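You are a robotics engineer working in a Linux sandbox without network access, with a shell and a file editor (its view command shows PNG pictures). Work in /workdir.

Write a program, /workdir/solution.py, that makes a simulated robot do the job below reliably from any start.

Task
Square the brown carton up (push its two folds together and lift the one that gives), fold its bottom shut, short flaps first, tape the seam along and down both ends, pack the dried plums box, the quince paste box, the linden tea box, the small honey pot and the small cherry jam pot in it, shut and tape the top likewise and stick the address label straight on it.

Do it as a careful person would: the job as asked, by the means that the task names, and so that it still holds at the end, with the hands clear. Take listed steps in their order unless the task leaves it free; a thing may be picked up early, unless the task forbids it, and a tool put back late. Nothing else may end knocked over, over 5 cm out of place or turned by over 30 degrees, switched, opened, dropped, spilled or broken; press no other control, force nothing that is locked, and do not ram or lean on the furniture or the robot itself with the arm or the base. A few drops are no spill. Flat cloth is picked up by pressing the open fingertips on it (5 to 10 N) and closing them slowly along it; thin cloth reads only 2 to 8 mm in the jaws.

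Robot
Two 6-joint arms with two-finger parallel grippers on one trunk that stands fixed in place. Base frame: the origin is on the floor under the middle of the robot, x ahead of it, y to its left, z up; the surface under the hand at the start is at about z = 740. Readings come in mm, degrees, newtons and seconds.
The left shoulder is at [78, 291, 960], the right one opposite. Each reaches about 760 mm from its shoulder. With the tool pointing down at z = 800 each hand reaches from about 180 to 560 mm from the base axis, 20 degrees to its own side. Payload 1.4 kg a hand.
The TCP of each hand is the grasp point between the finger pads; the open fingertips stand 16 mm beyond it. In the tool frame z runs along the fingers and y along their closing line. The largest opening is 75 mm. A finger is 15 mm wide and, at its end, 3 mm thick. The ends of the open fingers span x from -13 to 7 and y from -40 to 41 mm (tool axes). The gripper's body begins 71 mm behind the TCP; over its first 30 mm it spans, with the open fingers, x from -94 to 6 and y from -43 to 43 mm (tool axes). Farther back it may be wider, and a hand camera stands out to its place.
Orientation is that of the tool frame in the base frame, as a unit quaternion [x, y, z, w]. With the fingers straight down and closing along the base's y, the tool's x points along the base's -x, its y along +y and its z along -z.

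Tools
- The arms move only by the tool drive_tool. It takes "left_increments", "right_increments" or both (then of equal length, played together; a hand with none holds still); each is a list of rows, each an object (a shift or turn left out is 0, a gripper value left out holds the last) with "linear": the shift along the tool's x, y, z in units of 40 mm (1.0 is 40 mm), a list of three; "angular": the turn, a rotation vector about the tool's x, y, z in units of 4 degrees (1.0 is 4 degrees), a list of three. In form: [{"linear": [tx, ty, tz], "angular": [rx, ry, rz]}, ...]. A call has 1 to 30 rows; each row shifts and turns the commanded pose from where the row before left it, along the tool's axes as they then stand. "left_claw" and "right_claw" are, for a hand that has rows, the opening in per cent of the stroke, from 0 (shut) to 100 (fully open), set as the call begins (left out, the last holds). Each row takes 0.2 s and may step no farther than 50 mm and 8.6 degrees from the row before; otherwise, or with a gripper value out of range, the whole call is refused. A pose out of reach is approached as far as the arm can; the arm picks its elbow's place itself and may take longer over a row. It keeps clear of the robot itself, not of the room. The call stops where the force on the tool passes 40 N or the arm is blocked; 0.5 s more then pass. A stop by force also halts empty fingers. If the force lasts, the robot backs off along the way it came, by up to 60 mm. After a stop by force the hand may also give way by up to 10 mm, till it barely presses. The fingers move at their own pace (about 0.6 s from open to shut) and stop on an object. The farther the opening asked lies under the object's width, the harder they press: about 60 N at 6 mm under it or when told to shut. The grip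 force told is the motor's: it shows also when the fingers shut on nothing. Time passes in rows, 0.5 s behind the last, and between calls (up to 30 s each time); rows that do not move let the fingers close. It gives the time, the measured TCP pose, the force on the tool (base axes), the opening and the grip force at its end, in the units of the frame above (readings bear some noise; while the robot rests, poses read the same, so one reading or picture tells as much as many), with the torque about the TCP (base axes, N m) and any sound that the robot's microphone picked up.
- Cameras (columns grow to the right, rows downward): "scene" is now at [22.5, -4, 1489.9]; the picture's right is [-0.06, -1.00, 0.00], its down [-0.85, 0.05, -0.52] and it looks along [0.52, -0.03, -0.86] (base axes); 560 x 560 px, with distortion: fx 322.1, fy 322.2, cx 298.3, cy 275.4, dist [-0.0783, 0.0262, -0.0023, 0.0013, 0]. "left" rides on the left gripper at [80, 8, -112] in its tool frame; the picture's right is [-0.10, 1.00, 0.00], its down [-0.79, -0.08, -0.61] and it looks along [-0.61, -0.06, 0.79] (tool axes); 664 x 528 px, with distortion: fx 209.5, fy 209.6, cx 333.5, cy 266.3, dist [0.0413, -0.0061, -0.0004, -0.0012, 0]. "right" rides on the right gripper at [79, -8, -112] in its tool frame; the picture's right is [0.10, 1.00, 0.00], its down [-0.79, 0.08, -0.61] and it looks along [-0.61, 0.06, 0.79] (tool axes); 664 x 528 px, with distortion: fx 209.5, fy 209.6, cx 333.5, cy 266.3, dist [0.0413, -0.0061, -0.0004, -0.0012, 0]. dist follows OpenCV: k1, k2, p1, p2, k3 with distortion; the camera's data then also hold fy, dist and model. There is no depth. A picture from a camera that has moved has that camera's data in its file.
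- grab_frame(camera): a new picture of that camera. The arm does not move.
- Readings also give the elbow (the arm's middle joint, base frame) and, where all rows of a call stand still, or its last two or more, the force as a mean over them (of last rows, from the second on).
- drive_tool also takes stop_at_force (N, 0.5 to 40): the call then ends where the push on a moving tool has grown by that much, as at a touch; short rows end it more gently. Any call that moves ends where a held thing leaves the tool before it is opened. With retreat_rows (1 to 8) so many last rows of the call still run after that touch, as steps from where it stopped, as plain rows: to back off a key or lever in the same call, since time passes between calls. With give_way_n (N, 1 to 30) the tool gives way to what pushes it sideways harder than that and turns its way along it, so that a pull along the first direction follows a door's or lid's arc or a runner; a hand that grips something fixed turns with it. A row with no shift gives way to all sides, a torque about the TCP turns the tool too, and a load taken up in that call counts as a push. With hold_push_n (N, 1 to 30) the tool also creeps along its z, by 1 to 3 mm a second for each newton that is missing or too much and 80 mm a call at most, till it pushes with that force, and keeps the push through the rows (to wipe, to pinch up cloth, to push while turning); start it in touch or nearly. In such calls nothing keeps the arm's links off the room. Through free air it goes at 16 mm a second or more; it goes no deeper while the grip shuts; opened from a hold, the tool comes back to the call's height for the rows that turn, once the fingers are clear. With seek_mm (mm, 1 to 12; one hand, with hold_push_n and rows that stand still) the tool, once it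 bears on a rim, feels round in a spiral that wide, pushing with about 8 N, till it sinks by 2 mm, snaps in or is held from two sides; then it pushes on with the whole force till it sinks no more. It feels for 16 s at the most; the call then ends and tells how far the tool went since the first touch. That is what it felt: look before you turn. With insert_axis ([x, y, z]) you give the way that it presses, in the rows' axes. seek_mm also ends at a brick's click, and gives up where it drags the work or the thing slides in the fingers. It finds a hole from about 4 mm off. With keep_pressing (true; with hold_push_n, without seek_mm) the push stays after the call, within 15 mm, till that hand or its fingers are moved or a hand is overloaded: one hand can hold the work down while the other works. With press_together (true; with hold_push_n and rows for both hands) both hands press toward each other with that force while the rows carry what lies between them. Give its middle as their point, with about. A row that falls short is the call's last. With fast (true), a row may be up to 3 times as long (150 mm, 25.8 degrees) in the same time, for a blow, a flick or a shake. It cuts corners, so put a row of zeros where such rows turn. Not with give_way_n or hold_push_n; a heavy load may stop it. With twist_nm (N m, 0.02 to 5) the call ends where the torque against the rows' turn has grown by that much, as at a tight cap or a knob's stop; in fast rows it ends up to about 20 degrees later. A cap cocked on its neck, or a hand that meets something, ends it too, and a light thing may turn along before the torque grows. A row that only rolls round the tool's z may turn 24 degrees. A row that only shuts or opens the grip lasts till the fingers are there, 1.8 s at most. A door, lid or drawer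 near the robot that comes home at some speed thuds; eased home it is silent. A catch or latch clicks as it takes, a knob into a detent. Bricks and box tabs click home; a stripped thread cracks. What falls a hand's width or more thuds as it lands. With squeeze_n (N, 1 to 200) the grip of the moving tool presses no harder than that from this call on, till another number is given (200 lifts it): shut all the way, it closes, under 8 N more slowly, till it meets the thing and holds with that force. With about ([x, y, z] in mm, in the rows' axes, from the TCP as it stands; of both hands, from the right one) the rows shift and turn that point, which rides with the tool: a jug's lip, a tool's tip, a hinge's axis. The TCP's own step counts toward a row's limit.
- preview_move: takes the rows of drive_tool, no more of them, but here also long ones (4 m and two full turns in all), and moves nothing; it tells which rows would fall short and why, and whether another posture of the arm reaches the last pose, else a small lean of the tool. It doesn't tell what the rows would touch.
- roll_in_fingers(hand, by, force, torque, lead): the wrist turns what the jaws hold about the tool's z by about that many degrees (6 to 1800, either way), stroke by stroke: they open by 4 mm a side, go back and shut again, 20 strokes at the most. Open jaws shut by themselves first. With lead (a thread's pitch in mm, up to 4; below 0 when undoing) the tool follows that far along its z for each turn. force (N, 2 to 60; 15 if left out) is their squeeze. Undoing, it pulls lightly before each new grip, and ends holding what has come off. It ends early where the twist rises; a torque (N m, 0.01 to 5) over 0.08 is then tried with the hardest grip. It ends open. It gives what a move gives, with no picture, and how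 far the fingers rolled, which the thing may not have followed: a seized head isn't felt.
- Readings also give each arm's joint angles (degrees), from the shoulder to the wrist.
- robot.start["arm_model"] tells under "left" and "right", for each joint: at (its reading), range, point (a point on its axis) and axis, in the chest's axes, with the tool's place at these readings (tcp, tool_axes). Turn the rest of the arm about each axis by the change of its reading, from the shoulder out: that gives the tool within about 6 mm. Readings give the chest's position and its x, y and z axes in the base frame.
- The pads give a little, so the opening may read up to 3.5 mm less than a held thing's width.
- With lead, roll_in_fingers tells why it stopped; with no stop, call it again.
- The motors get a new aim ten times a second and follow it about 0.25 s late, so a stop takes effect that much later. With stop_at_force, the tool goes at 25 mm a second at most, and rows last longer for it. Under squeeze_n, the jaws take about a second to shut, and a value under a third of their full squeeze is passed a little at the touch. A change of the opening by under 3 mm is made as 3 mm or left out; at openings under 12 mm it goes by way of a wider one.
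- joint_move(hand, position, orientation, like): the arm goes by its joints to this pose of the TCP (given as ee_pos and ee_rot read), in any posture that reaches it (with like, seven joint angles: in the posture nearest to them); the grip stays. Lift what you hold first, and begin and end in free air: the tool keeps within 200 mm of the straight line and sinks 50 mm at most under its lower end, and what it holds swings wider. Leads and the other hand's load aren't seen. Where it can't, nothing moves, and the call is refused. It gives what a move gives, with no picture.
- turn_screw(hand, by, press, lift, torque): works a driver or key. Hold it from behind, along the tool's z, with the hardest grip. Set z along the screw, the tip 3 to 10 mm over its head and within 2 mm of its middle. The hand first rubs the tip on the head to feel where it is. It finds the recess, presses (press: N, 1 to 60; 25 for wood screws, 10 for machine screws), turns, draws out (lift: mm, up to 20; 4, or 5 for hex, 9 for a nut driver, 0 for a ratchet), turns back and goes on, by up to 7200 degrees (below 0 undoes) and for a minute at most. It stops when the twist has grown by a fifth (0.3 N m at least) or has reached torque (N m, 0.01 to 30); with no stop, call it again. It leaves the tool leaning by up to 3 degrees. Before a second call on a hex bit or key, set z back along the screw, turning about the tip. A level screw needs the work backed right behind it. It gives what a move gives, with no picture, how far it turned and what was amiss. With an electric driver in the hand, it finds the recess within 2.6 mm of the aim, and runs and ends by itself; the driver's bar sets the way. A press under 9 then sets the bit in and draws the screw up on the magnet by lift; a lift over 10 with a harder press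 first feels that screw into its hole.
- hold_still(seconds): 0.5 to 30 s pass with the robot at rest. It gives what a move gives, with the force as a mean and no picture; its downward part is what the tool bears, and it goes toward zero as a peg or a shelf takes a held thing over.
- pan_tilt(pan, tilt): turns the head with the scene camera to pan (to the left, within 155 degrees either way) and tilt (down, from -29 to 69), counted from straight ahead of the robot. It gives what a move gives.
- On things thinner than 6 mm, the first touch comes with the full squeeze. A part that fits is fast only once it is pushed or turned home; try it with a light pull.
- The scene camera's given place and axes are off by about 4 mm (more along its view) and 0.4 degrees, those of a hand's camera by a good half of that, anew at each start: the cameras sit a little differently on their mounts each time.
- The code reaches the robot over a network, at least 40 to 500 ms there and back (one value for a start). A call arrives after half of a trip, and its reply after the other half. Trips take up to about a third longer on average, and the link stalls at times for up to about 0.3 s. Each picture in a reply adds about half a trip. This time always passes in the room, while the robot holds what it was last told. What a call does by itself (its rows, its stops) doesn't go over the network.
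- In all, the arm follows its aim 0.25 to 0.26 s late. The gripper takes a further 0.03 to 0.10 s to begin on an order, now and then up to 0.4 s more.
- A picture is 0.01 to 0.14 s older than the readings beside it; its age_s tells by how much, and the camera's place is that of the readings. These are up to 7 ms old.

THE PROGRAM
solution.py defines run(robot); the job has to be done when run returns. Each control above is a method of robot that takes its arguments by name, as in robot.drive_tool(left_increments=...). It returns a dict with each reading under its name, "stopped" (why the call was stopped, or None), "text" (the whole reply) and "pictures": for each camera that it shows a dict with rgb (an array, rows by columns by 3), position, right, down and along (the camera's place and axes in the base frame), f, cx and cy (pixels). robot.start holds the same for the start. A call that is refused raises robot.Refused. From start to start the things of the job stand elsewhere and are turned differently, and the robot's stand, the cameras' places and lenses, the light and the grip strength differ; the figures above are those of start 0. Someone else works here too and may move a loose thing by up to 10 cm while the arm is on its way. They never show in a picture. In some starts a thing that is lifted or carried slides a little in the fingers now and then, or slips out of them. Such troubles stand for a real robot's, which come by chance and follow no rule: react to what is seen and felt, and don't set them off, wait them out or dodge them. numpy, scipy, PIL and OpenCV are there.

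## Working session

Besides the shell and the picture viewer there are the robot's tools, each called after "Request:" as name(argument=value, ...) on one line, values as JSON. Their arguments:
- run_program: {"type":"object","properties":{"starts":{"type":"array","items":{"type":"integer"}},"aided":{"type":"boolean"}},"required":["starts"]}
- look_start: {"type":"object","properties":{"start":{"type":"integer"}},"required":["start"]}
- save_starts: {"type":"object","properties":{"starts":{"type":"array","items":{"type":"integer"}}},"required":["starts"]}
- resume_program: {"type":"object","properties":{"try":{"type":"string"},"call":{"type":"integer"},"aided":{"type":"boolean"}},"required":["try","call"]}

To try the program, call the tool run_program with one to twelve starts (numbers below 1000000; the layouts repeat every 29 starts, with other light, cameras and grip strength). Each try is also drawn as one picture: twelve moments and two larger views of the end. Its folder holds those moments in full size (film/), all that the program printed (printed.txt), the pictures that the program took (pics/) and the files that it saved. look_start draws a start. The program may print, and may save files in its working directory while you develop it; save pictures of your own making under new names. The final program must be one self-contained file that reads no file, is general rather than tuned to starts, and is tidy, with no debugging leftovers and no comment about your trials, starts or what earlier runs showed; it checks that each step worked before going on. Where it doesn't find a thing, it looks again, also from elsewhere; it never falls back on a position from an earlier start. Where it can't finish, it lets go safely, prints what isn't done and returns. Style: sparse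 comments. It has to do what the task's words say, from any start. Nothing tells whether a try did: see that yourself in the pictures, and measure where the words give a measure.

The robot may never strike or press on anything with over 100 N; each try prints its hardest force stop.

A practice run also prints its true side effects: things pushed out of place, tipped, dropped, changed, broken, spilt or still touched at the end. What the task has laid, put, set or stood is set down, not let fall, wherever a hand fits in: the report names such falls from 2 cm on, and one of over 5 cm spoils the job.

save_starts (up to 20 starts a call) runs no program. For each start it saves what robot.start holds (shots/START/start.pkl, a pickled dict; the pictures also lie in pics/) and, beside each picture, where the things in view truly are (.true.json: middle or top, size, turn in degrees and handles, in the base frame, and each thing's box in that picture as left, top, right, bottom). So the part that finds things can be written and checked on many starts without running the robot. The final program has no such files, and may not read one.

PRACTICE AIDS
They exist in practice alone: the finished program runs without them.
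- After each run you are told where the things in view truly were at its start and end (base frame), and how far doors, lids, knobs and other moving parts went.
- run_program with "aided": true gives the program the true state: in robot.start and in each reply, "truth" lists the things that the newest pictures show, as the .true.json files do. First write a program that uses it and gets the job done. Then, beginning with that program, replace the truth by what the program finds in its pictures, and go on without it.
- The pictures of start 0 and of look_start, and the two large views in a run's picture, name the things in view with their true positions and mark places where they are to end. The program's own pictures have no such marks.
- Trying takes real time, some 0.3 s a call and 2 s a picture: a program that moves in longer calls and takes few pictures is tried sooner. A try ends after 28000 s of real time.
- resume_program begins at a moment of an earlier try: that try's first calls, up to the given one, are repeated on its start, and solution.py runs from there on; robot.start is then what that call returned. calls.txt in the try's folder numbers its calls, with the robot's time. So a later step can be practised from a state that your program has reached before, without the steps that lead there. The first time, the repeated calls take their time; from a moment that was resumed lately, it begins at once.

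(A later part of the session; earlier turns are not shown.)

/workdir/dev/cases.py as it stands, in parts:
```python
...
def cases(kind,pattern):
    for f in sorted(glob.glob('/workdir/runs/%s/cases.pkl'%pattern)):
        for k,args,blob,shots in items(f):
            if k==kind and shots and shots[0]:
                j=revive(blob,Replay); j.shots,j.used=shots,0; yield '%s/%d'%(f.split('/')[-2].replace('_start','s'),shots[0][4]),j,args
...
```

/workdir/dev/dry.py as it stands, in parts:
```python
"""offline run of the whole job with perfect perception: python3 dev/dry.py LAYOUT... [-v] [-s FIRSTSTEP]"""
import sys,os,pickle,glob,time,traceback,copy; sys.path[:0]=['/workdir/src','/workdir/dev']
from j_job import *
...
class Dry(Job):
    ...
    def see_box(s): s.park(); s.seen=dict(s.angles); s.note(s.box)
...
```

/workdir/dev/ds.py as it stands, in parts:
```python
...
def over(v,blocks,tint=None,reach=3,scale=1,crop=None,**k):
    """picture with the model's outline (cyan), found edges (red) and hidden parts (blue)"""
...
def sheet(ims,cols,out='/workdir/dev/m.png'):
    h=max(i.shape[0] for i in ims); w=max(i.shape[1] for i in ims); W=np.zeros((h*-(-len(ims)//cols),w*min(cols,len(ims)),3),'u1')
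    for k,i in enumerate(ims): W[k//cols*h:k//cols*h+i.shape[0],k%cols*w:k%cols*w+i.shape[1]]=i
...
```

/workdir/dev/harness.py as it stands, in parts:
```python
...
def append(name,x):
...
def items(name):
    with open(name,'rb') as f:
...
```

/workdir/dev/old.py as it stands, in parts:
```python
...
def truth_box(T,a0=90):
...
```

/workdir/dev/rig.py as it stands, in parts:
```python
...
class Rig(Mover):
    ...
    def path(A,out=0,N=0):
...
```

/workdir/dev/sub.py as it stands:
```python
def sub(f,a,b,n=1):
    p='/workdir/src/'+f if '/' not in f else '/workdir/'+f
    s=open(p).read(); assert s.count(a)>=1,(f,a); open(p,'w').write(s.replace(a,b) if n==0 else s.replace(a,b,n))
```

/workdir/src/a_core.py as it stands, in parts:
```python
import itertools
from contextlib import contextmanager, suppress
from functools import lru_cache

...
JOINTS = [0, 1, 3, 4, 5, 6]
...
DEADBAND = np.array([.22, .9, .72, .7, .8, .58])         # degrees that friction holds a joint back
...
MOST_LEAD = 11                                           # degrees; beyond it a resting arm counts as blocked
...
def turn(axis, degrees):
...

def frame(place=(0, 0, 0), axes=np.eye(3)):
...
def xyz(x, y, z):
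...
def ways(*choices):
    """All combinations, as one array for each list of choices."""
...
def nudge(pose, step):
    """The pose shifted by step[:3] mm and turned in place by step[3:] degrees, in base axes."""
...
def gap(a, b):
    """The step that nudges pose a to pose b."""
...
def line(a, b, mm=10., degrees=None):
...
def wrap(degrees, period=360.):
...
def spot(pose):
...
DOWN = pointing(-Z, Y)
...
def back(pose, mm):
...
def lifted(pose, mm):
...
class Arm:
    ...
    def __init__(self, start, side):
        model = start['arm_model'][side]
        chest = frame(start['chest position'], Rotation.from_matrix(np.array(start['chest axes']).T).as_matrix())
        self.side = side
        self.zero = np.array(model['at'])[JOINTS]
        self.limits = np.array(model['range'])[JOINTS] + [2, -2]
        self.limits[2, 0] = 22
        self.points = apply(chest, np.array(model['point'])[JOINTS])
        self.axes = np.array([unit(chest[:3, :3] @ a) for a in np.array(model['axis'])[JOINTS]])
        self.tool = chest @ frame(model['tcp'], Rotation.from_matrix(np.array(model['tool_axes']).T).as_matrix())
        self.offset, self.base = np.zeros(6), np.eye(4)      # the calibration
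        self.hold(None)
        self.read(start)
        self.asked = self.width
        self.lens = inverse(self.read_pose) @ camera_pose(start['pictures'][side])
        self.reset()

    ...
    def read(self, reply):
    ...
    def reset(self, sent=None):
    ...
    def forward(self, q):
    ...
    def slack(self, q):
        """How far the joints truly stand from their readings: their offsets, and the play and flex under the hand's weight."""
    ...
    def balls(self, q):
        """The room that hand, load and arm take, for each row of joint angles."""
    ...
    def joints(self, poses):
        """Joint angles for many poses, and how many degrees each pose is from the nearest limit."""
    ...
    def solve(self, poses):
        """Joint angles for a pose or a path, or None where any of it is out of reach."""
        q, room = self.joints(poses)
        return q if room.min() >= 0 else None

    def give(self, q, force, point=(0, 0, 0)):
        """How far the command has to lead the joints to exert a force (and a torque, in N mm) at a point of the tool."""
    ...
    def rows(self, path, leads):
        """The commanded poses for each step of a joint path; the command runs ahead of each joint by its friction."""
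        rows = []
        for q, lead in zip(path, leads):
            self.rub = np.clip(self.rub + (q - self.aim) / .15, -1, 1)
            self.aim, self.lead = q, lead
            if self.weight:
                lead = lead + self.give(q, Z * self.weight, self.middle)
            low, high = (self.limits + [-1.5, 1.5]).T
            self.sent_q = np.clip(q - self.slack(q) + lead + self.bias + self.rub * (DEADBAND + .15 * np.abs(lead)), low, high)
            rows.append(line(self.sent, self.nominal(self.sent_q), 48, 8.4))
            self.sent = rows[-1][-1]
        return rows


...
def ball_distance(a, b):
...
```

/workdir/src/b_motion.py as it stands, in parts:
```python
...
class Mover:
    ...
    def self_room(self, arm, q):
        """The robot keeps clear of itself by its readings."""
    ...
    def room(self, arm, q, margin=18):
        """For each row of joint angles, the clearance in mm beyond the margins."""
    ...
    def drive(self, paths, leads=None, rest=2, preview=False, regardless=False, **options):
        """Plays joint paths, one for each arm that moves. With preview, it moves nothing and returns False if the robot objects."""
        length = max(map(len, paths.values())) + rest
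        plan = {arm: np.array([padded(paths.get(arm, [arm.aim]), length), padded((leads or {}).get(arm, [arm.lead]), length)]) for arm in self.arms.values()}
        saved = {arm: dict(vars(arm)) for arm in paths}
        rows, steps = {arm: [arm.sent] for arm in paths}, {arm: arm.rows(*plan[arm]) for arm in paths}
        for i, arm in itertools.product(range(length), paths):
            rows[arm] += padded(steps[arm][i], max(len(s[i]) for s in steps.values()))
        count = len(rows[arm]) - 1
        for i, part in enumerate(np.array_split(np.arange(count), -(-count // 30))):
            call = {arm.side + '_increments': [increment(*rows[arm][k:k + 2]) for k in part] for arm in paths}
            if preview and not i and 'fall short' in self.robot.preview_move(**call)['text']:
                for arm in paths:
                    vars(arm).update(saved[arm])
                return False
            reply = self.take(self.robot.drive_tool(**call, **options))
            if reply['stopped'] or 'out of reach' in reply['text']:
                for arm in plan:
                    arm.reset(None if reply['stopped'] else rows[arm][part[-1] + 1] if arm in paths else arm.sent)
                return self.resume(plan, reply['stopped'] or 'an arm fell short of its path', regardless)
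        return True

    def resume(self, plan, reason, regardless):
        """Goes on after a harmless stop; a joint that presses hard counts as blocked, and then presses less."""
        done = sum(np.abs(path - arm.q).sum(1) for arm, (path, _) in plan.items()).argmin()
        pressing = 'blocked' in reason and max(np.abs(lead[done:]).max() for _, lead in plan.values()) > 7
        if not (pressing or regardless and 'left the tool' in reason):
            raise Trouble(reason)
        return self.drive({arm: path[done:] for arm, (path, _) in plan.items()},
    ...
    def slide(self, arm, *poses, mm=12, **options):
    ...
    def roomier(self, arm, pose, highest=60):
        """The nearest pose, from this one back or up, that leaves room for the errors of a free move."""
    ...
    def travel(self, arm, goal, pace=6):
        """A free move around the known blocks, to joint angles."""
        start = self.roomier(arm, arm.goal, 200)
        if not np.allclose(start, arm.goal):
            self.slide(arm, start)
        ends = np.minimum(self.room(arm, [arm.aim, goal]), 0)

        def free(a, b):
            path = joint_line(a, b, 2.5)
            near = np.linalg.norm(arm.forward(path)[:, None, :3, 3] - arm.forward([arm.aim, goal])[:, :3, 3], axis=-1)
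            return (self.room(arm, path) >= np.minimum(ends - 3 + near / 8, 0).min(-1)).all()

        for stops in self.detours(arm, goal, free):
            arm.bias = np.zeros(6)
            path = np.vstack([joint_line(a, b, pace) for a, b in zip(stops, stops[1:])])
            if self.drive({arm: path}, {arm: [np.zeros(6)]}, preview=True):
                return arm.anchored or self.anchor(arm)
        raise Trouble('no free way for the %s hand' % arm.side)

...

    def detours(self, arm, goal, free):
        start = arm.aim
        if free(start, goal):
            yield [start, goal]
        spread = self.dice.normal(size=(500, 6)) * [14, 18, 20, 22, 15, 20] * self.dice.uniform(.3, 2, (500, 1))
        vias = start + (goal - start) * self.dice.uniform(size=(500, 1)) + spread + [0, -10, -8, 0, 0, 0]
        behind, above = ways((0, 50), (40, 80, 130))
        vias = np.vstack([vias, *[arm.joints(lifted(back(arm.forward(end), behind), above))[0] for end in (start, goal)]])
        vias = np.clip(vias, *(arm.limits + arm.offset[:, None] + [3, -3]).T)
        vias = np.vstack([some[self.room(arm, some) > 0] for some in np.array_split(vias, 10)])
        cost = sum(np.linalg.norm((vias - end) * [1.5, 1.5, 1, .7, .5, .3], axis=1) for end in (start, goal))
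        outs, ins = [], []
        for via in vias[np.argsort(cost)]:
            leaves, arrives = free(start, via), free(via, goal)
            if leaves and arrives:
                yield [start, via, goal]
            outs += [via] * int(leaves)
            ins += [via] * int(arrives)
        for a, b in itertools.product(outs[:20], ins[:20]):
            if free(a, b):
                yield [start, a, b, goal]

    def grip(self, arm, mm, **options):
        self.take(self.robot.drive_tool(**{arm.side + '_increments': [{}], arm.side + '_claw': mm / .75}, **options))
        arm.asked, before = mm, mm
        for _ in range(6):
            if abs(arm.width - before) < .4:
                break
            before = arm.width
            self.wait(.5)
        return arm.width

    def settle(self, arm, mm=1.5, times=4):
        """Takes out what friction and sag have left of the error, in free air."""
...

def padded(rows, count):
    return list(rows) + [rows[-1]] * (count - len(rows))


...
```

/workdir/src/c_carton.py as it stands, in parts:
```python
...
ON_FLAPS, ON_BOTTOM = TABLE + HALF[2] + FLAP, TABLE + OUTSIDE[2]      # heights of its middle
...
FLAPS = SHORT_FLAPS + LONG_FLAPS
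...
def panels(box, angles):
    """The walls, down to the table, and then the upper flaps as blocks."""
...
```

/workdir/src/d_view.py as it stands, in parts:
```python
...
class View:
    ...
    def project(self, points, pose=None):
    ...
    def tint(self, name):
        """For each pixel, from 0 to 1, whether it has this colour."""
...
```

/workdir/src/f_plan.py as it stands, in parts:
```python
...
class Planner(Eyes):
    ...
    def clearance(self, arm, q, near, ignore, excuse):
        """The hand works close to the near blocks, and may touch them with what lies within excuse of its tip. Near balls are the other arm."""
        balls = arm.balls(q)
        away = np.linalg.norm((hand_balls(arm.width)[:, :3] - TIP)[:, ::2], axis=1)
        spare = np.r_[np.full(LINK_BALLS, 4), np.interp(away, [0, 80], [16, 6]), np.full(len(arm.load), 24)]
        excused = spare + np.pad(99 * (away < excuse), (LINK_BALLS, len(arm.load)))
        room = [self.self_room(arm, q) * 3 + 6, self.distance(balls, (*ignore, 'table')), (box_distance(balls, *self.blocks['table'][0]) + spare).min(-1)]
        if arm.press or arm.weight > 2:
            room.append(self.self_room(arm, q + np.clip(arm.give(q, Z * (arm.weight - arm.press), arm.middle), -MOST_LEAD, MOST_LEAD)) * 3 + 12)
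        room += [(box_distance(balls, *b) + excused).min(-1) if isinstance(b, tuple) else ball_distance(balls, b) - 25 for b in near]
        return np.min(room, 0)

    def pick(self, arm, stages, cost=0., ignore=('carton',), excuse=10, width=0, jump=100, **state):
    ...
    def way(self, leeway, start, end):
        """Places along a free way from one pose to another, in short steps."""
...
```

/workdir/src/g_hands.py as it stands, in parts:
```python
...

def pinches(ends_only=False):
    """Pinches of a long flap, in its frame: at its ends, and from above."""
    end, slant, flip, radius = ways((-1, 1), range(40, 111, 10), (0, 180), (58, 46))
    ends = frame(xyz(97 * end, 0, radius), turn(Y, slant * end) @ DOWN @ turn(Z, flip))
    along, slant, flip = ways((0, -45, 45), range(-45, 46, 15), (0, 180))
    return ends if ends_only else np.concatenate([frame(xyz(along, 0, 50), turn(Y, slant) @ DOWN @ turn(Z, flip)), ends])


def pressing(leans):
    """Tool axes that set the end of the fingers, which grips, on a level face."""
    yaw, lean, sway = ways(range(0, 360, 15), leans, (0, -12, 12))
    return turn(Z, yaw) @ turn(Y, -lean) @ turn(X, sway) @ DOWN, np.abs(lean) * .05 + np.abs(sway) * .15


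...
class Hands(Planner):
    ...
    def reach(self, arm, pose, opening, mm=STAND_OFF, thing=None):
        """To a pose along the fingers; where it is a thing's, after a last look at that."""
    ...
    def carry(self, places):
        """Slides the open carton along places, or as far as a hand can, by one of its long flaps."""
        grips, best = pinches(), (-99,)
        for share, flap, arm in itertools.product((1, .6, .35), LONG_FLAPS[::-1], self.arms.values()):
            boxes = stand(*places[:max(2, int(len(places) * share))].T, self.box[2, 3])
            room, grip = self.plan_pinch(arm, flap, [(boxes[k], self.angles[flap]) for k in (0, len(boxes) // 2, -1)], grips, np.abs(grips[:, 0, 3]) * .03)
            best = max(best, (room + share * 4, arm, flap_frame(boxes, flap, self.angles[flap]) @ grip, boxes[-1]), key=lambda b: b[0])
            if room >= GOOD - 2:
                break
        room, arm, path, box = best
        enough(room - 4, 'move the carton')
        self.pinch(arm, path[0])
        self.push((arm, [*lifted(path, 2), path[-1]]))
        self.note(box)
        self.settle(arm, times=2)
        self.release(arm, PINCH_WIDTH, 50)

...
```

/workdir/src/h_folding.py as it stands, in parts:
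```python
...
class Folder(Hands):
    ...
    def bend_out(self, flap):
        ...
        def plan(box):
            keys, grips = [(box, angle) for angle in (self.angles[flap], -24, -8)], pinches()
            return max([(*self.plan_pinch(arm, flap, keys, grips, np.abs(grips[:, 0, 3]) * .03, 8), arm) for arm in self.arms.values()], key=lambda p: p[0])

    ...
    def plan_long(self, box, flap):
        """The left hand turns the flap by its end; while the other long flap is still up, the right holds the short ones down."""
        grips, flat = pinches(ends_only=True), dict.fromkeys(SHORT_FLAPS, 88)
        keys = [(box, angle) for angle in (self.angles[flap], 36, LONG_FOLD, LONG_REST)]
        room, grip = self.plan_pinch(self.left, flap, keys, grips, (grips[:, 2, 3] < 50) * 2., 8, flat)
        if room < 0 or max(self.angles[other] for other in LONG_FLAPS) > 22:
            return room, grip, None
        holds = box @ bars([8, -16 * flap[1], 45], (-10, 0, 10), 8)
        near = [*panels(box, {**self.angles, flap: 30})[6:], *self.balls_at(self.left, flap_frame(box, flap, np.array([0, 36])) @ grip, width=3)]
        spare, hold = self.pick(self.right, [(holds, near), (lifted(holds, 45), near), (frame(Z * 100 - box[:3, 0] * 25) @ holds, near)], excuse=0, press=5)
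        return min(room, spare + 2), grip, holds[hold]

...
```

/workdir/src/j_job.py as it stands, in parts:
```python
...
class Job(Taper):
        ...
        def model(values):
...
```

```bash
cd /workdir; cp -r src old/src_097; cat > /tmp/e1.py <<'EOF'
import sys; sys.path.insert(0,'/workdir/dev')
from sub import sub
sub('a_core.py','import itertools\n','import itertools\nimport re\n')
sub('a_core.py','''        return q if room.min() >= 0 else None
''','''        return q if room.min() > -2.5 else None
''')
sub('a_core.py','''            low, high = (self.limits + [-1.5, 1.5]).T
            self.sent_q = np.clip(q - self.slack(q) + lead + self.bias + self.rub * (DEADBAND + .15 * np.abs(lead)), low, high)
''','''            self.sent_q = np.clip(q - self.slack(q) + lead + self.bias + self.rub * (DEADBAND + .15 * np.abs(lead)), *self.stops.T)
''')
sub('a_core.py','''        self.limits = np.array(model['range'])[JOINTS] + [2, -2]
        self.limits[2, 0] = 22
''','''        self.stops = np.array(model['range'])[JOINTS] + [.5, -.5]
        self.limits = self.stops + [1.5, -1.5]
        self.stops[2, 0], self.limits[2, 0] = 17, 22
''')
sub('b_motion.py','''            if reply['stopped'] or 'out of reach' in reply['text']:
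                for arm in plan:
                    arm.reset(None if reply['stopped'] else rows[arm][part[-1] + 1] if arm in paths else arm.sent)
                return self.resume(plan, reply['stopped'] or 'an arm fell short of its path', regardless)
        return True

    def resume(self, plan, reason, regardless):
        """Goes on after a harmless stop; a joint that presses hard counts as blocked, and then presses less."""
        done = sum(np.abs(path - arm.q).sum(1) for arm, (path, _) in plan.items()).argmin()
        pressing = 'blocked' in reason and max(np.abs(lead[done:]).max() for _, lead in plan.values()) > 7
''','''            if reply['stopped'] or 'out of reach' in reply['text']:
                for arm in plan:
                    arm.reset(None if reply['stopped'] else reached(arm, rows[arm][part[0]:part[-1] + 2], reply['text']) if arm in paths else arm.sent)
                return self.resume(plan, reply['stopped'] or 'an arm fell short of its path', regardless)
        return True

    def resume(self, plan, reason, regardless):
        """Goes on after a harmless stop. A command that leads the arm by much may count as blocked or out of reach; it then presses less."""
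        done = sum(np.abs(path - arm.q).sum(1) for arm, (path, _) in plan.items()).argmin()
        most = max(np.abs(lead[done:]).max() for _, lead in plan.values())
        pressing = 'blocked' in reason and most > 7 or 'fell short' in reason and most > 2.5
''')
sub('b_motion.py','''def padded(rows, count):''','''def reached(arm, poses, text):
    """The commanded pose after a call that has ended at a row that fell short."""
    for side, row, mm in sorted(re.findall(r'(\\w+) hand out of reach.*?row (\\d+).*?short by ([\\d.]+) mm', text), key=lambda found: found[0] != arm.side):
        a, b = poses[int(row) - 1:int(row) + 1]
        return nudge(b, gap(b, a) * min(1, float(mm) / (np.linalg.norm(gap(a, b)[:3]) + 1e-6)) * (side == arm.side))
    return poses[-1]


def padded(rows, count):''')
sub('b_motion.py','''        start = self.roomier(arm, arm.goal, 200)
        if not np.allclose(start, arm.goal):
            self.slide(arm, start)
''','''        start = self.roomier(arm, arm.goal, 200)
        if not np.allclose(start, arm.goal):
            away = line(arm.goal, start, 12)
            self.drive({arm: arm.joints(away)[0]}, {arm: [np.zeros(6)]})
''')
old=open('/workdir/src/b_motion.py').read()
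a=old.index('    def detours(self'); b=old.index('    def grip(self')
new='''    def detours(self, arm, goal, free):
        """Free ways, as lists of postures, the shorter first. A load is not swung upward."""
        def length(stops):
            return np.linalg.norm(np.diff(stops, axis=0) * [1.5, 1.5, 1, .7, .5, .3], axis=1).sum()

        def usable(vias):
            vias = np.clip(vias, *(arm.limits + arm.offset[:, None] + [3, -3]).T)
            vias = np.vstack([some[self.room(arm, some) > 0] for some in np.array_split(vias, len(vias) // 50 + 1)])
            return list(vias[arm.forward(vias)[:, 2, 2] < -.3] if arm.thing else vias)

        def leg(a, b):
            key = *a, *b
            if key not in known:
                known[key] = free(a, b)
            return known[key]

        start, known = arm.aim, {}
        if free(start, goal):
            yield [start, goal]
        spread = self.dice.normal(size=(500, 6)) * [14, 18, 20, 22, 15, 20] * self.dice.uniform(.3, 2, (500, 1))
        behind, above = ways((0, 50), (40, 80, 130))
        outs, ins = [usable(arm.joints(lifted(back(arm.forward(end), behind), above))[0]) for end in (start, goal)]
        vias = outs + ins + usable(start + (goal - start) * self.dice.uniform(size=(500, 1)) + spread + [0, -10, -8, 0, 0, 0])
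        for stops in sorted([[start, via, goal] for via in vias] + [[start, a, b, goal] for a in outs for b in ins], key=length):
            if all(leg(a, b) for a, b in zip(stops, stops[1:])):
                yield stops
        vias.sort(key=lambda via: length([start, via, goal]))
        outs, ins = [via for via in vias if leg(start, via)], [via for via in vias if leg(via, goal)]
        for a, b in itertools.product(outs[:20], ins[:20]):
            if leg(a, b):
                yield [start, a, b, goal]

'''
open('/workdir/src/b_motion.py','w').write(old[:a]+new+old[b:])
# 6: commanded posture against the other arm
sub('f_plan.py','''        if arm.press or arm.weight > 2:
            room.append(self.self_room(arm, q + np.clip(arm.give(q, Z * (arm.weight - arm.press), arm.middle), -MOST_LEAD, MOST_LEAD)) * 3 + 12)
''','''        if arm.press or arm.weight > 2:
            lead = arm.give(q, Z * (arm.weight - arm.press), arm.middle)
            sent = q + lead * MOST_LEAD / np.abs(lead).max(-1, keepdims=True, initial=MOST_LEAD) * 1.15
            room += [self.self_room(arm, sent) * 3 + 12] + [ball_distance(arm.balls(sent), b) - 20 for b in near if not isinstance(b, tuple)]
''')
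# 1: pinches
old=open('/workdir/src/g_hands.py').read()
a=old.index('def pinches('); b=old.index('def pressing(')
new='''def end_pinches():
    """Of a long flap, in its frame."""
    end, slant, flip, radius = ways((-1, 1), range(40, 111, 10), (0, 180), (58, 46))
    return frame(xyz(97 * end, 0, radius), turn(Y, slant * end) @ DOWN @ turn(Z, flip))


def pinches(angles):
    """Of a long flap from above, and by its ends where the short flaps are out of the way."""
    along, slant, flip = ways((0, -25, 25, -50, 50), range(-45, 46, 15), (0, 180))
    tops = frame(xyz(along, 0, 50), turn(Y, slant) @ DOWN @ turn(Z, flip))
    return np.r_[tops, end_pinches()] if min(angles[flap] for flap in SHORT_FLAPS) > 55 else tops


'''
open('/workdir/src/g_hands.py','w').write(old[:a]+new+old[b:])
sub('g_hands.py','grips, best = pinches(), (-99,)','grips, best = pinches(self.angles), (-99,)')
sub('h_folding.py','-24, -8)], pinches()','-24, -8)], pinches(self.angles)')
sub('h_folding.py','pinches(ends_only=True)','end_pinches()')
EOF
python3 /tmp/e1.py; grep -n "BOX\|box " runs/097_start8/log.txt | head -8; grep -E "bend out|TROUBLE" runs/097_start{8,14,16,17}/log.txt | cut -c1-170 | head -20
```

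```text
4:   92   168   see dried plums box [479.3 333.7 144.4] err [ 3.3  0.7 -0.6]
5:   92   168   see linden tea box [664.8 578.8  58. ] err [ 5.8 -0.2 -2. ]
6:   92   168   see quince paste box [472.4 522.6  36.7] err [ 4.4  2.6 -0.3]
11:   94   180 MARK 2 move the quince paste box out of the way
12:   95   180   see quince paste box [472.6 522.6  36.9] err [ 4.6  2.6 -0.1]
13:   96   183 MARK 3 move the dried plums box out of the way
14:   97   183   see dried plums box [479.1 333.9 144.1] err [ 3.1  0.9 -0.9]
26:  133   245 MARK 6 move the linden tea box out of the way
runs/097_start8/log.txt:  302   618   bend out (0, -1) 2.4
runs/097_start8/log.txt:  315   645 TROUBLE Trouble('the fingers have missed the flap') pinch:179<bend_out:174<fold_short:197<attempt:247
runs/097_start8/log.txt:  326   662   bend out (0, 1) -1.9
runs/097_start8/log.txt:  348   708   bend out (0, -1) 3.5
runs/097_start8/log.txt:  362   736 TROUBLE Trouble('the fingers have missed the flap') pinch:179<bend_out:174<fold_short:197<attempt:247
runs/097_start8/log.txt:  373   753   bend out (0, -1) 4.5
runs/097_start8/log.txt:  384   778 TROUBLE Trouble('the fingers have missed the flap') pinch:179<carry:199<ready:222<bend_out:173<fold_short:197<attempt:247
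runs/097_start8/log.txt:  395   795   bend out (0, -1) 5.1
runs/097_start8/log.txt:  413   829 TROUBLE Trouble('the fingers have missed the flap') pinch:179<carry:199<ready:222<bend_out:173<fold_short:197<attempt:247
runs/097_start8/log.txt:  424   847   bend out (0, -1) 6.6
runs/097_start8/log.txt:  456   916 TROUBLE Trouble('the fingers have missed the flap') pinch:179<bend_out:174<fold_short:197<attempt:247
runs/097_start8/log.txt:  466   932   bend out (0, 1) -2.2
runs/097_start8/log.txt:  488   978   bend out (0, -1) 5.8
runs/097_start8/log.txt:  498  1000 TROUBLE Trouble('the fingers have missed the flap') pinch:179<carry:199<ready:222<bend_out:173<fold_short:197<attempt:247
runs/097_start14/log.txt:  309   510   bend out (0, -1) 3.3
runs/097_start14/log.txt:  320   530 TROUBLE Trouble('the fingers have missed the flap') pinch:179<bend_out:174<fold_short:197<attempt:247
runs/097_start14/log.txt:  331   543   bend out (0, 1) -1.5
runs/097_start14/log.txt:  351   579   bend out (0, -1) 5.1
runs/097_start14/log.txt:  361   597 TROUBLE Trouble('the fingers have missed the flap') pinch:179<bend_out:174<fold_short:197<attempt:247
runs/097_start14/log.txt:  372   611   bend out (0, -1) 5.3
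```

```bash
cd /workdir; export OMP_NUM_THREADS=1 OPENBLAS_NUM_THREADS=1; sed -n '/def truth_box/,/^def /p' dev/old.py | head -30; cat > /tmp/t1.py <<'EOF'
import sys; sys.path[:0]=['/workdir/src','/workdir/dev']
from cases import *
from old import truth_box
import c_carton,e_eyes
from multiprocessing import Pool
def one(L):
    c_carton.FLAP=L; rows=[]
    for name,j,args in cases('box','097_start*'):
        if j.sealed or max(j.angles.values())>30: continue
        if len(rows) and rows[-1][0].split('/')[0]==name.split('/')[0] and int(name.split('/')[1])-int(rows[-1][0].split('/')[1])<100: continue
        try: j.see_box()
        except (Out,Trouble): continue
        now=j.now
        try: B,a,U,an=truth_box(now)
        except Exception: an=None
        if an and U is not None and all(an.get(f) is not None for f in FLAPS):
            flip=-1 if abs(wrap(spot(U)[2]-spot(j.box)[2]))>90 else 1
            e=[j.seen[f]-an[(f[0]*flip,f[1]*flip)] for f in FLAPS]; rows.append((name,j.box[2,3]==ON_FLAPS,e,(j.box-U)[:2,3]))
    for low in True,False:
        E=np.array([[*r[2],*r[3]] for r in rows if r[1]==low])
        if len(E): print(L,'on flaps' if low else 'on bottom',len(E),np.median(E,0).round(1),E.std(0).round(1),flush=True)
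np.set_printoptions(precision=1)
with Pool(2) as p: p.map(one,[75.5,73.5,72.5,71.5],1)
EOF
timeout 900 python3 /tmp/t1.py
```

```text
def truth_box(T,a0=90):
    a=next((t['now'] for n,t in T.items() if n.endswith(('left wall','right wall'))),None) or next((180-t['now'] for n,t in T.items() if n.endswith('back wall')),a0)
    c,n=np.cos(np.radians(a)),np.sin(np.radians(a)); k=153.
    mid={'front':np.array([0,k/2]),'back':np.array([k*c,k/2-k*n]),'left':np.array([-111.5+k*c/2,k/2-k*n/2]),'right':np.array([111.5+k*c/2,k/2-k*n/2])}
    P,Q=[],[]; fl={}
    for nm,t in T.items():
        w=nm.split()
        if nm=='brown carton': P.append([0,k/2,0]); Q.append(t['centre'])
        elif nm=='brown carton inside': P.append([0,0,-44.5]); Q.append(t['top'])
        elif nm.endswith('wall'): P.append([*mid[w[2]],0]); Q.append(t['centre'])
        elif nm.endswith('flap'): P.append([*mid[w[2]],(51 if w[2] in('front','back') else 47)*(1 if w[3]=='top' else -1)]); Q.append(t['pivot']); fl[w[2][0]+w[3][0]]=t['now']
    P,Q=np.array(P),np.array(Q); R=Rotation.align_vectors(Q-Q.mean(0),P-P.mean(0))[0].as_matrix()
    B=frame(Q.mean(0)-R@P.mean(0),R); U=an=None
    if abs(B[2,2])>.99:
        x=B[:3,0]*np.sign(B[1,0]); U=frame(apply(B,[k*c/2,0,0]),turn(Z,heading(x))); e='t' if B[2,2]>0 else 'b'; an={}
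        for w,d in(('r',X),('l',-X),('f',Y),('b',-Y)):
            f=tuple(int(round(v)) for v in(U[:3,:3].T@B[:3,:3]@d)[:2]); an[f]=fl.get(w+e)
    return B,a,U,an
def shots(run):
```

```bash
cd /workdir; grep -A1 "  box " runs/097_start10/log.txt | cut -c1-190 | sed -n '1,8p;30,36p'
```

```text
  307   599   box [398.6 -62.2 106.2] [0, 0, 0, 0] expected [400. -55. 104.] [0, 0, 0, 0]
  307   599    truth  [398.0, -64.0] 106 
--
  309   601   box [398.4 -62.1 106.1] [0, 0, 0, 0] expected [398.6 -62.2 106.2] [0, 0, 0, 0]
  309   601    truth  [398.0, -64.0] 106 
--
  329   644   box [392.6 -68.1 112.8] [0, 0, 0, 1] expected [398.4 -62.1 106.1] [0, 0, 0, -7]
  329   644    truth  [391.0, -66.0] 112 
--
  459   935   box [ 484.6 -132.9  136.1] [86, 86, 32, 37] expected [ 490. -135.  132.] [86, 86, 32, 37]
  459   935    truth  [483.0, -130.0] 136 
--
  472   971   box [ 482.8 -133.8  136.1] [86, 86, 43, 48] expected [ 484.6 -132.9  136.1] [86, 86, 48, 48]
  472   971    truth  [481.0, -131.0] 136 
--
```

```bash
cd /workdir; export OMP_NUM_THREADS=1 OPENBLAS_NUM_THREADS=1; cat > /tmp/t1.py <<'EOF'
import sys; sys.path[:0]=['/workdir/src','/workdir/dev']
from cases import *
import c_carton,e_eyes
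from multiprocessing import Pool
def one(L):
    c_carton.FLAP=L; rows=[]; done=set()
    for name,j,args in cases('box','09[357]_start*'):
        key=name.split('/')[0],j.box[2,3]==ON_FLAPS
        if j.sealed or max(j.angles.values())>30 or key in done: continue
        try: j.see_box()
        except (Out,Trouble): continue
        done.add(key); t=j.now.get('brown carton inside')
        rows.append((name,key[1],[j.seen[f] for f in FLAPS],np.subtract(j.box[:2,3],t['top'][:2]) if t else [np.nan]*2))
    for low in True,False:
        E=np.array([[*r[2],*r[3]] for r in rows if r[1]==low])
        if len(E): print(L,'on flaps' if low else 'on bottom',len(E),np.nanmedian(E,0).round(1),np.nanstd(E,0).round(1),flush=True)
        if L==73.5: print(E[:,2:4].T)
np.set_printoptions(precision=1)
with Pool(2) as p: p.map(one,[75.5,73.5,72.5,71.5],1)
EOF
timeout 900 python3 /tmp/t1.py
```

```text
73.5 on flaps 17 [-0.6  0.2  0.1  0.9  0.8 -1.3] [3.2 1.  1.  0.7 1.3 2.8]
[[-0.2 -0.3  1.5 -0.   0.4  1.2  0.6 -0.8  0.3  0.9 -1.9 -0.4  0.1 -2.1 -1.8  0.2  0.3]
 [ 0.5  0.9 -0.1  0.5  0.4  1.  -0.3  0.9  2.1  0.1  1.7  0.6  1.1  2.1  1.8  1.2  0.3]]
73.5 on bottom 8 [ 0.3 -0.2  3.  -1.5 -2.6 -0.9] [0.6 1.6 3.1 0.6 0.8 0.4]
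75.5 on flaps 17 [-0.4  0.6 -0.7  2.1  0.7 -1.4] [3.3 1.  1.  0.7 1.2 2.7]
75.5 on bottom 8 [ 0.9 -0.1  2.8 -0.3 -2.6 -0.9] [0.6 1.6 2.8 0.5 0.9 0.5]
71.5 on flaps 17 [-0.9 -0.8  0.8 -0.4  1.  -1.4] [3.7 1.1 1.1 0.8 1.5 2.8]
71.5 on bottom 8 [-0.4 -0.2  3.7 -2.7 -2.6 -0.9] [0.7 1.7 3.2 0.7 0.9 0.5]
[[ 5.1 -0.6  1.9  6.9 -1.3  5.1 -1.3  4.2]
 [-0.9 -1.8 -1.4 -2.9 -1.2 -1.8 -0.9 -1.5]]
72.5 on flaps 17 [-0.8 -0.3  0.4  0.2  0.9 -1.3] [3.4 1.  1.  0.7 1.4 2.8]
72.5 on bottom 8 [-0.  -0.3  3.4 -2.1 -2.6 -0.9] [0.6 1.6 3.1 0.6 0.9 0.5]
```

```bash
cd /workdir; grep -h "truth.* z 8" runs/09[357]_start*/log.txt | cut -c1-120 | awk 'NR%3==0' | head -14; grep -h "truth.* z 7" runs/09[357]_start*/log.txt | cut -c1-120 | head -5;  grep -A4 "MARK.*short flaps of the top" runs/09[357]_start*/log.txt | grep -E "bend|TROUBLE" | cut -c1-120
```

```text
  410   711    truth snap [484.2 -72.4  99. ] z 866.3 skew -0 [85.7, 86.6, 29.4, 41.6]
  474   810    truth snap [484.2 -72.4  99. ] z 866.3 skew -0 [85.7, 86.6, 29.4, 41.6]
  447   853    truth snap [348.6 -25.9  75.7] z 866.3 skew -0 [86.2, 86.3, 32.8, 42.9]
  732  1253    truth snap [503.9 -68.  134.3] z 866.2 skew 0 [89.0, 89.0, 79.0, 39.5]
  502   914    truth snap [ 477.  -172.7   85.4] z 866.3 skew -1 [86.4, 87.2, 28.6, 37.4]
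  537   973    truth  [ 483.9 -194.4   78. ] z 867.3 skew -1 [None, 86.0, None, None]
  765  1260    truth snap [409.4  -1.   56.4] z 792.2 skew -2 [2.4, 1.6, 4.3, -0.6]
  797  1318    truth snap [409.9  -1.   56.2] z 792.2 skew -2 [2.4, 2.4, 4.3, -0.6]
  828  1374    truth snap [409.9  -1.   56.2] z 792.2 skew -2 [2.4, 2.4, 4.3, -0.6]
  861  1433    truth snap [409.9  -1.   56.2] z 792.2 skew -2 [2.4, 2.4, 4.3, -0.6]
  892  1490    truth snap [409.9  -1.   56.2] z 792.2 skew -2 [2.4, 2.4, 4.3, -0.6]
runs/097_start15/log.txt- 1152  1986   bend out (0, 1) 3.9
runs/097_start9/log.txt-  923  1695   bend out (0, 1) 2.6
```

```bash
cd /workdir; export OMP_NUM_THREADS=1 OPENBLAS_NUM_THREADS=1; grep -E "  box |MARK|TROUBLE" runs/097_start9/log.txt | sed -n '/other long flap of the bottom/,$p' | cut -c1-140 | head -40; cat dev/ds.py | head -30
```

```text
  414   765 MARK 17 fold the other long flap of the bottom
  415   765   box [476.4 -96.6  94. ] [86, 82, 32, 4] expected [476.3 -96.6  93.9] [86, 82, 32, 4]
  435   804 MARK 17 fold the other long flap of the bottom
  439   812   box [ 477.9 -102.7   94.8] [86, 86, 26, 16] expected [476.4 -96.6  94. ] [86, 86, 32, 37]
  449   832 TROUBLE Trouble('the fingers have missed the flap') pinch:179<fold_long:238<attempt:247
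  459   847 MARK 17 fold the other long flap of the bottom
  460   847   box [ 478.3 -126.2   91.8] [86, 86, 26, 16] expected [ 477.9 -102.7   94.8] [86, 86, 26, 16]
  474   872 TROUBLE Trouble('the fingers have missed the flap') pinch:179<fold_long:238<attempt:247
  484   888 MARK 17 fold the other long flap of the bottom
  485   888   box [ 478.1 -150.3   89. ] [86, 86, 26, 16] expected [ 478.3 -126.2   91.8] [86, 86, 26, 16]
  499   914 TROUBLE Trouble('the fingers have missed the flap') pinch:179<fold_long:238<attempt:247
  509   929 MARK 17 fold the other long flap of the bottom
  510   929   box [ 476.9 -173.7   85.9] [86, 86, 26, 16] expected [ 478.1 -150.3   89. ] [86, 86, 26, 16]
  524   955 TROUBLE Trouble('the fingers have missed the flap') pinch:179<fold_long:238<attempt:247
  534   971 MARK 17 fold the other long flap of the bottom
  535   971   box [ 485.6 -196.3   79.8] [86, 86, 26, 25] expected [ 476.9 -173.7   85.9] [86, 86, 26, 16]
  536   973 MARK 18 tape the bottom
  537   973   box [ 485.6 -196.4   79.3] [86, 86, 26, 37] expected [ 485.6 -196.3   79.8] [86, 86, 26, 25]
  562  1024   box [445.4 -95.8 137.6] [86, 86, 26, 37] expected [445. -90. 138.] [86, 86, 26, 37]
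  570  1048 MARK 18 tape the bottom
  574  1058   box [ 438.9 -104.1  139.2] [86, 86, 44, 48] expected [445.4 -95.8 137.6] [86, 86, 48, 48]
  696  1267 MARK 18 tape the bottom
  699  1274   box [ 438.7 -104.1  139.3] [90, 90, 90, 90] expected [ 438.9 -104.1  139.2] [90, 90, 90, 90]
  700  1276 MARK 19 turn the carton over
  701  1276   box [ 439.1 -104.7  139.5] [90, 90, 90, 90] expected [ 438.7 -104.1  139.3] [90, 90, 90, 90]
  723  1321   box [418.9 -16.1 124.6] [90, 90, 90, 90] expected [420. -15. 124.] [90, 90, 90, 90]
  744  1370 MARK 19 turn the carton over
  750  1381   box [403.8 -15.2  59.9] [0, 0, 0, 0] expected [405. -15.  62.] [0, 0, 0, 0]
  751  1384 MARK 20 pack the dried plums box
  752  1384   box [403.8 -15.1  59.9] [0, 0, 0, 0] expected [403.8 -15.2  59.9] [0, 0, 0, 0]
  777  1432 MARK 20 pack the dried plums box
  781  1442   box [403.9 -15.3  59.9] [0, 0, 0, 0] expected [403.8 -15.1  59.9] [0, 0, 0, 0]
  782  1444 MARK 21 pack the linden tea box
  783  1444   box [404.  -15.2  59.9] [0, 0, 0, 0] expected [403.9 -15.3  59.9] [0, 0, 0, 0]
  811  1496 MARK 21 pack the linden tea box
  815  1505   box [403.8 -15.3  59.9] [0, 0, 0, 0] expected [404.  -15.2  59.9] [0, 0, 0, 0]
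  816  1507 MARK 22 pack the honey pot
  817  1507   box [403.8 -15.2  59.9] [0, 0, 0, 0] expected [403.8 -15.3  59.9] [0, 0, 0, 0]
  848  1562 MARK 22 pack the honey pot
  851  1567   box [402.5 -13.9  60.1] [0, 0, 0, 0] expected [403.8 -15.2  59.9] [0, 0, 0, 0]
"""survey dataset helpers"""
import sys,pickle,glob; sys.path[:0]=['/workdir/src','/workdir/dev']
import numpy as np
from lay import layout
from d_view import *
np.set_printoptions(precision=2,suppress=True,linewidth=200)
def load(n):
    st,sh=pickle.load(open(glob.glob('/workdir/runs/*_start%d/survey.pkl'%n)[0],'rb')); T=layout(n%29)
    for s in sh: T.update({t['name']:t for t in s[3] or []})
    return st,sh,T
def flat_truth(T):
    t=T['brown carton inside']; w=T.get('brown carton'); 
    if w: return frame([*w['centre'][:2],740],turn(Z,w['yaw']+90))@frame([0,-75,0])
    return frame([*t['top'][:2],740],turn(Z,t['yaw']+90))@frame([45,-75,0])
def pose(t): return frame(t['centre'],turn(Z,t['yaw']))
SETS=sorted({int(f.split('start')[1].split('/')[0]) for f in glob.glob('/workdir/runs/*/survey.pkl')})
from e_eyes import *
import time
def replay(n,cls=None):
    st,sh,T=load(n)
    class M:
        start=st
        def grab_frame(s,camera): return {'pictures':{camera:s.pic}}
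    m=M(); b=(cls or Eyes)(m); shots=[]; b.wait=lambda t:None
    for c,p,R,_ in sh:
        for h,a in b.arms.items(): a.read_q,a.read_pose,a.width=R[h]
        m.pic=p; v=b.look(c); a=b.arms.get(c); shots.append((a,a.read_q if a else None,v))
    return b,shots,T
from PIL import Image
def over(v,blocks,tint=None,reach=3,scale=1,crop=None,**k):
```

```bash
cd /workdir; export OMP_NUM_THREADS=1 OPENBLAS_NUM_THREADS=1; cat > /tmp/t2.py <<'EOF'
import sys; sys.path[:0]=['/workdir/src','/workdir/dev']
from cases import *
for name,j,args in cases('box','097_start9'):
    if name.endswith('/439'):
        j.see_box(); v=j.view; ims=[over(v,panels(j.box,j.angles),crop=200,scale=2),over(v,panels(j.box,{**j.angles,(0,-1):38,(0,1):32}),crop=200,scale=2)]
        t=(v.tint('card')*255).astype(np.uint8); c=v.project(j.box[:3,3]).astype(int)
        ims.append(cv2.resize(np.dstack([t]*3)[max(0,c[1]-110):c[1]+90,c[0]-100:c[0]+100],ims[0].shape[:2][::-1],interpolation=0)); sheet(ims,3); print(j.angles); break
EOF
timeout 300 python3 /tmp/t2.py; sed -n '30,50p' dev/ds.py
```

```text
{(1, 0): 86, (-1, 0): 86, (0, 1): np.float64(25.807049665333196), (0, -1): np.float64(16.30590729966598)}
def over(v,blocks,tint=None,reach=3,scale=1,crop=None,**k):
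    """picture with the model's outline (cyan), found edges (red) and hidden parts (blue)"""
    im=np.clip(v.rgb-6,0,255).astype('u1'); im[v.clear<.5]=im[v.clear<.5]//2+np.array([0,0,70],'u1')
    P=v.project(outline(blocks,v.pose[:3,3],3)[0]) if blocks else np.zeros((0,2)); o=np.zeros(2)
    if crop:
        C=np.clip(P,0,660); m=(C.min(0)+C.max(0))/2; r=max(np.ptp(C,axis=0).max()*.6,15); o=np.round(m-r); n=int(2*r); scale=crop/n
        im=np.array(Image.fromarray(im).crop([*o.astype(int),*(o+n).astype(int)]))
    im=cv2.resize(im,(crop,crop),interpolation=cv2.INTER_CUBIC) if crop else cv2.resize(im,None,fx=scale,fy=scale,interpolation=cv2.INTER_AREA if scale<1 else cv2.INTER_CUBIC)
    def dots(P,c,r):
        for p in ((P-o+.5)*scale-.5).round().astype(int): cv2.circle(im,tuple(int(x) for x in np.clip(p,-9,9999)),r,c,-1)
    dots(P,(0,255,255),0)
    if tint: dots(find_edges(v,blocks,tint,reach,**k)[2],(255,0,0),1)
    return im
def sheet(ims,cols,out='/workdir/dev/m.png'):
    h=max(i.shape[0] for i in ims); w=max(i.shape[1] for i in ims); W=np.zeros((h*-(-len(ims)//cols),w*min(cols,len(ims)),3),'u1')
    for k,i in enumerate(ims): W[k//cols*h:k//cols*h+i.shape[0],k%cols*w:k%cols*w+i.shape[1]]=i
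    Image.fromarray(W).save(out)
def cal(b,shots,K): return b.calibrate([s[2] for s in shots],{a:np.array([q for x,q,_ in shots if x is a]) for a in b.arms.values()},K)
def calibrated(n,cls=None):
    b,shots,T=replay(n,cls); b.find_table(shots[0][2]); arms,b.head_error,K,poses=pickle.load(open('/tmp/cal%d.pkl'%n,'rb'))
    for h,a in b.arms.items(): vars(a).update(vars(arms[h]))
```

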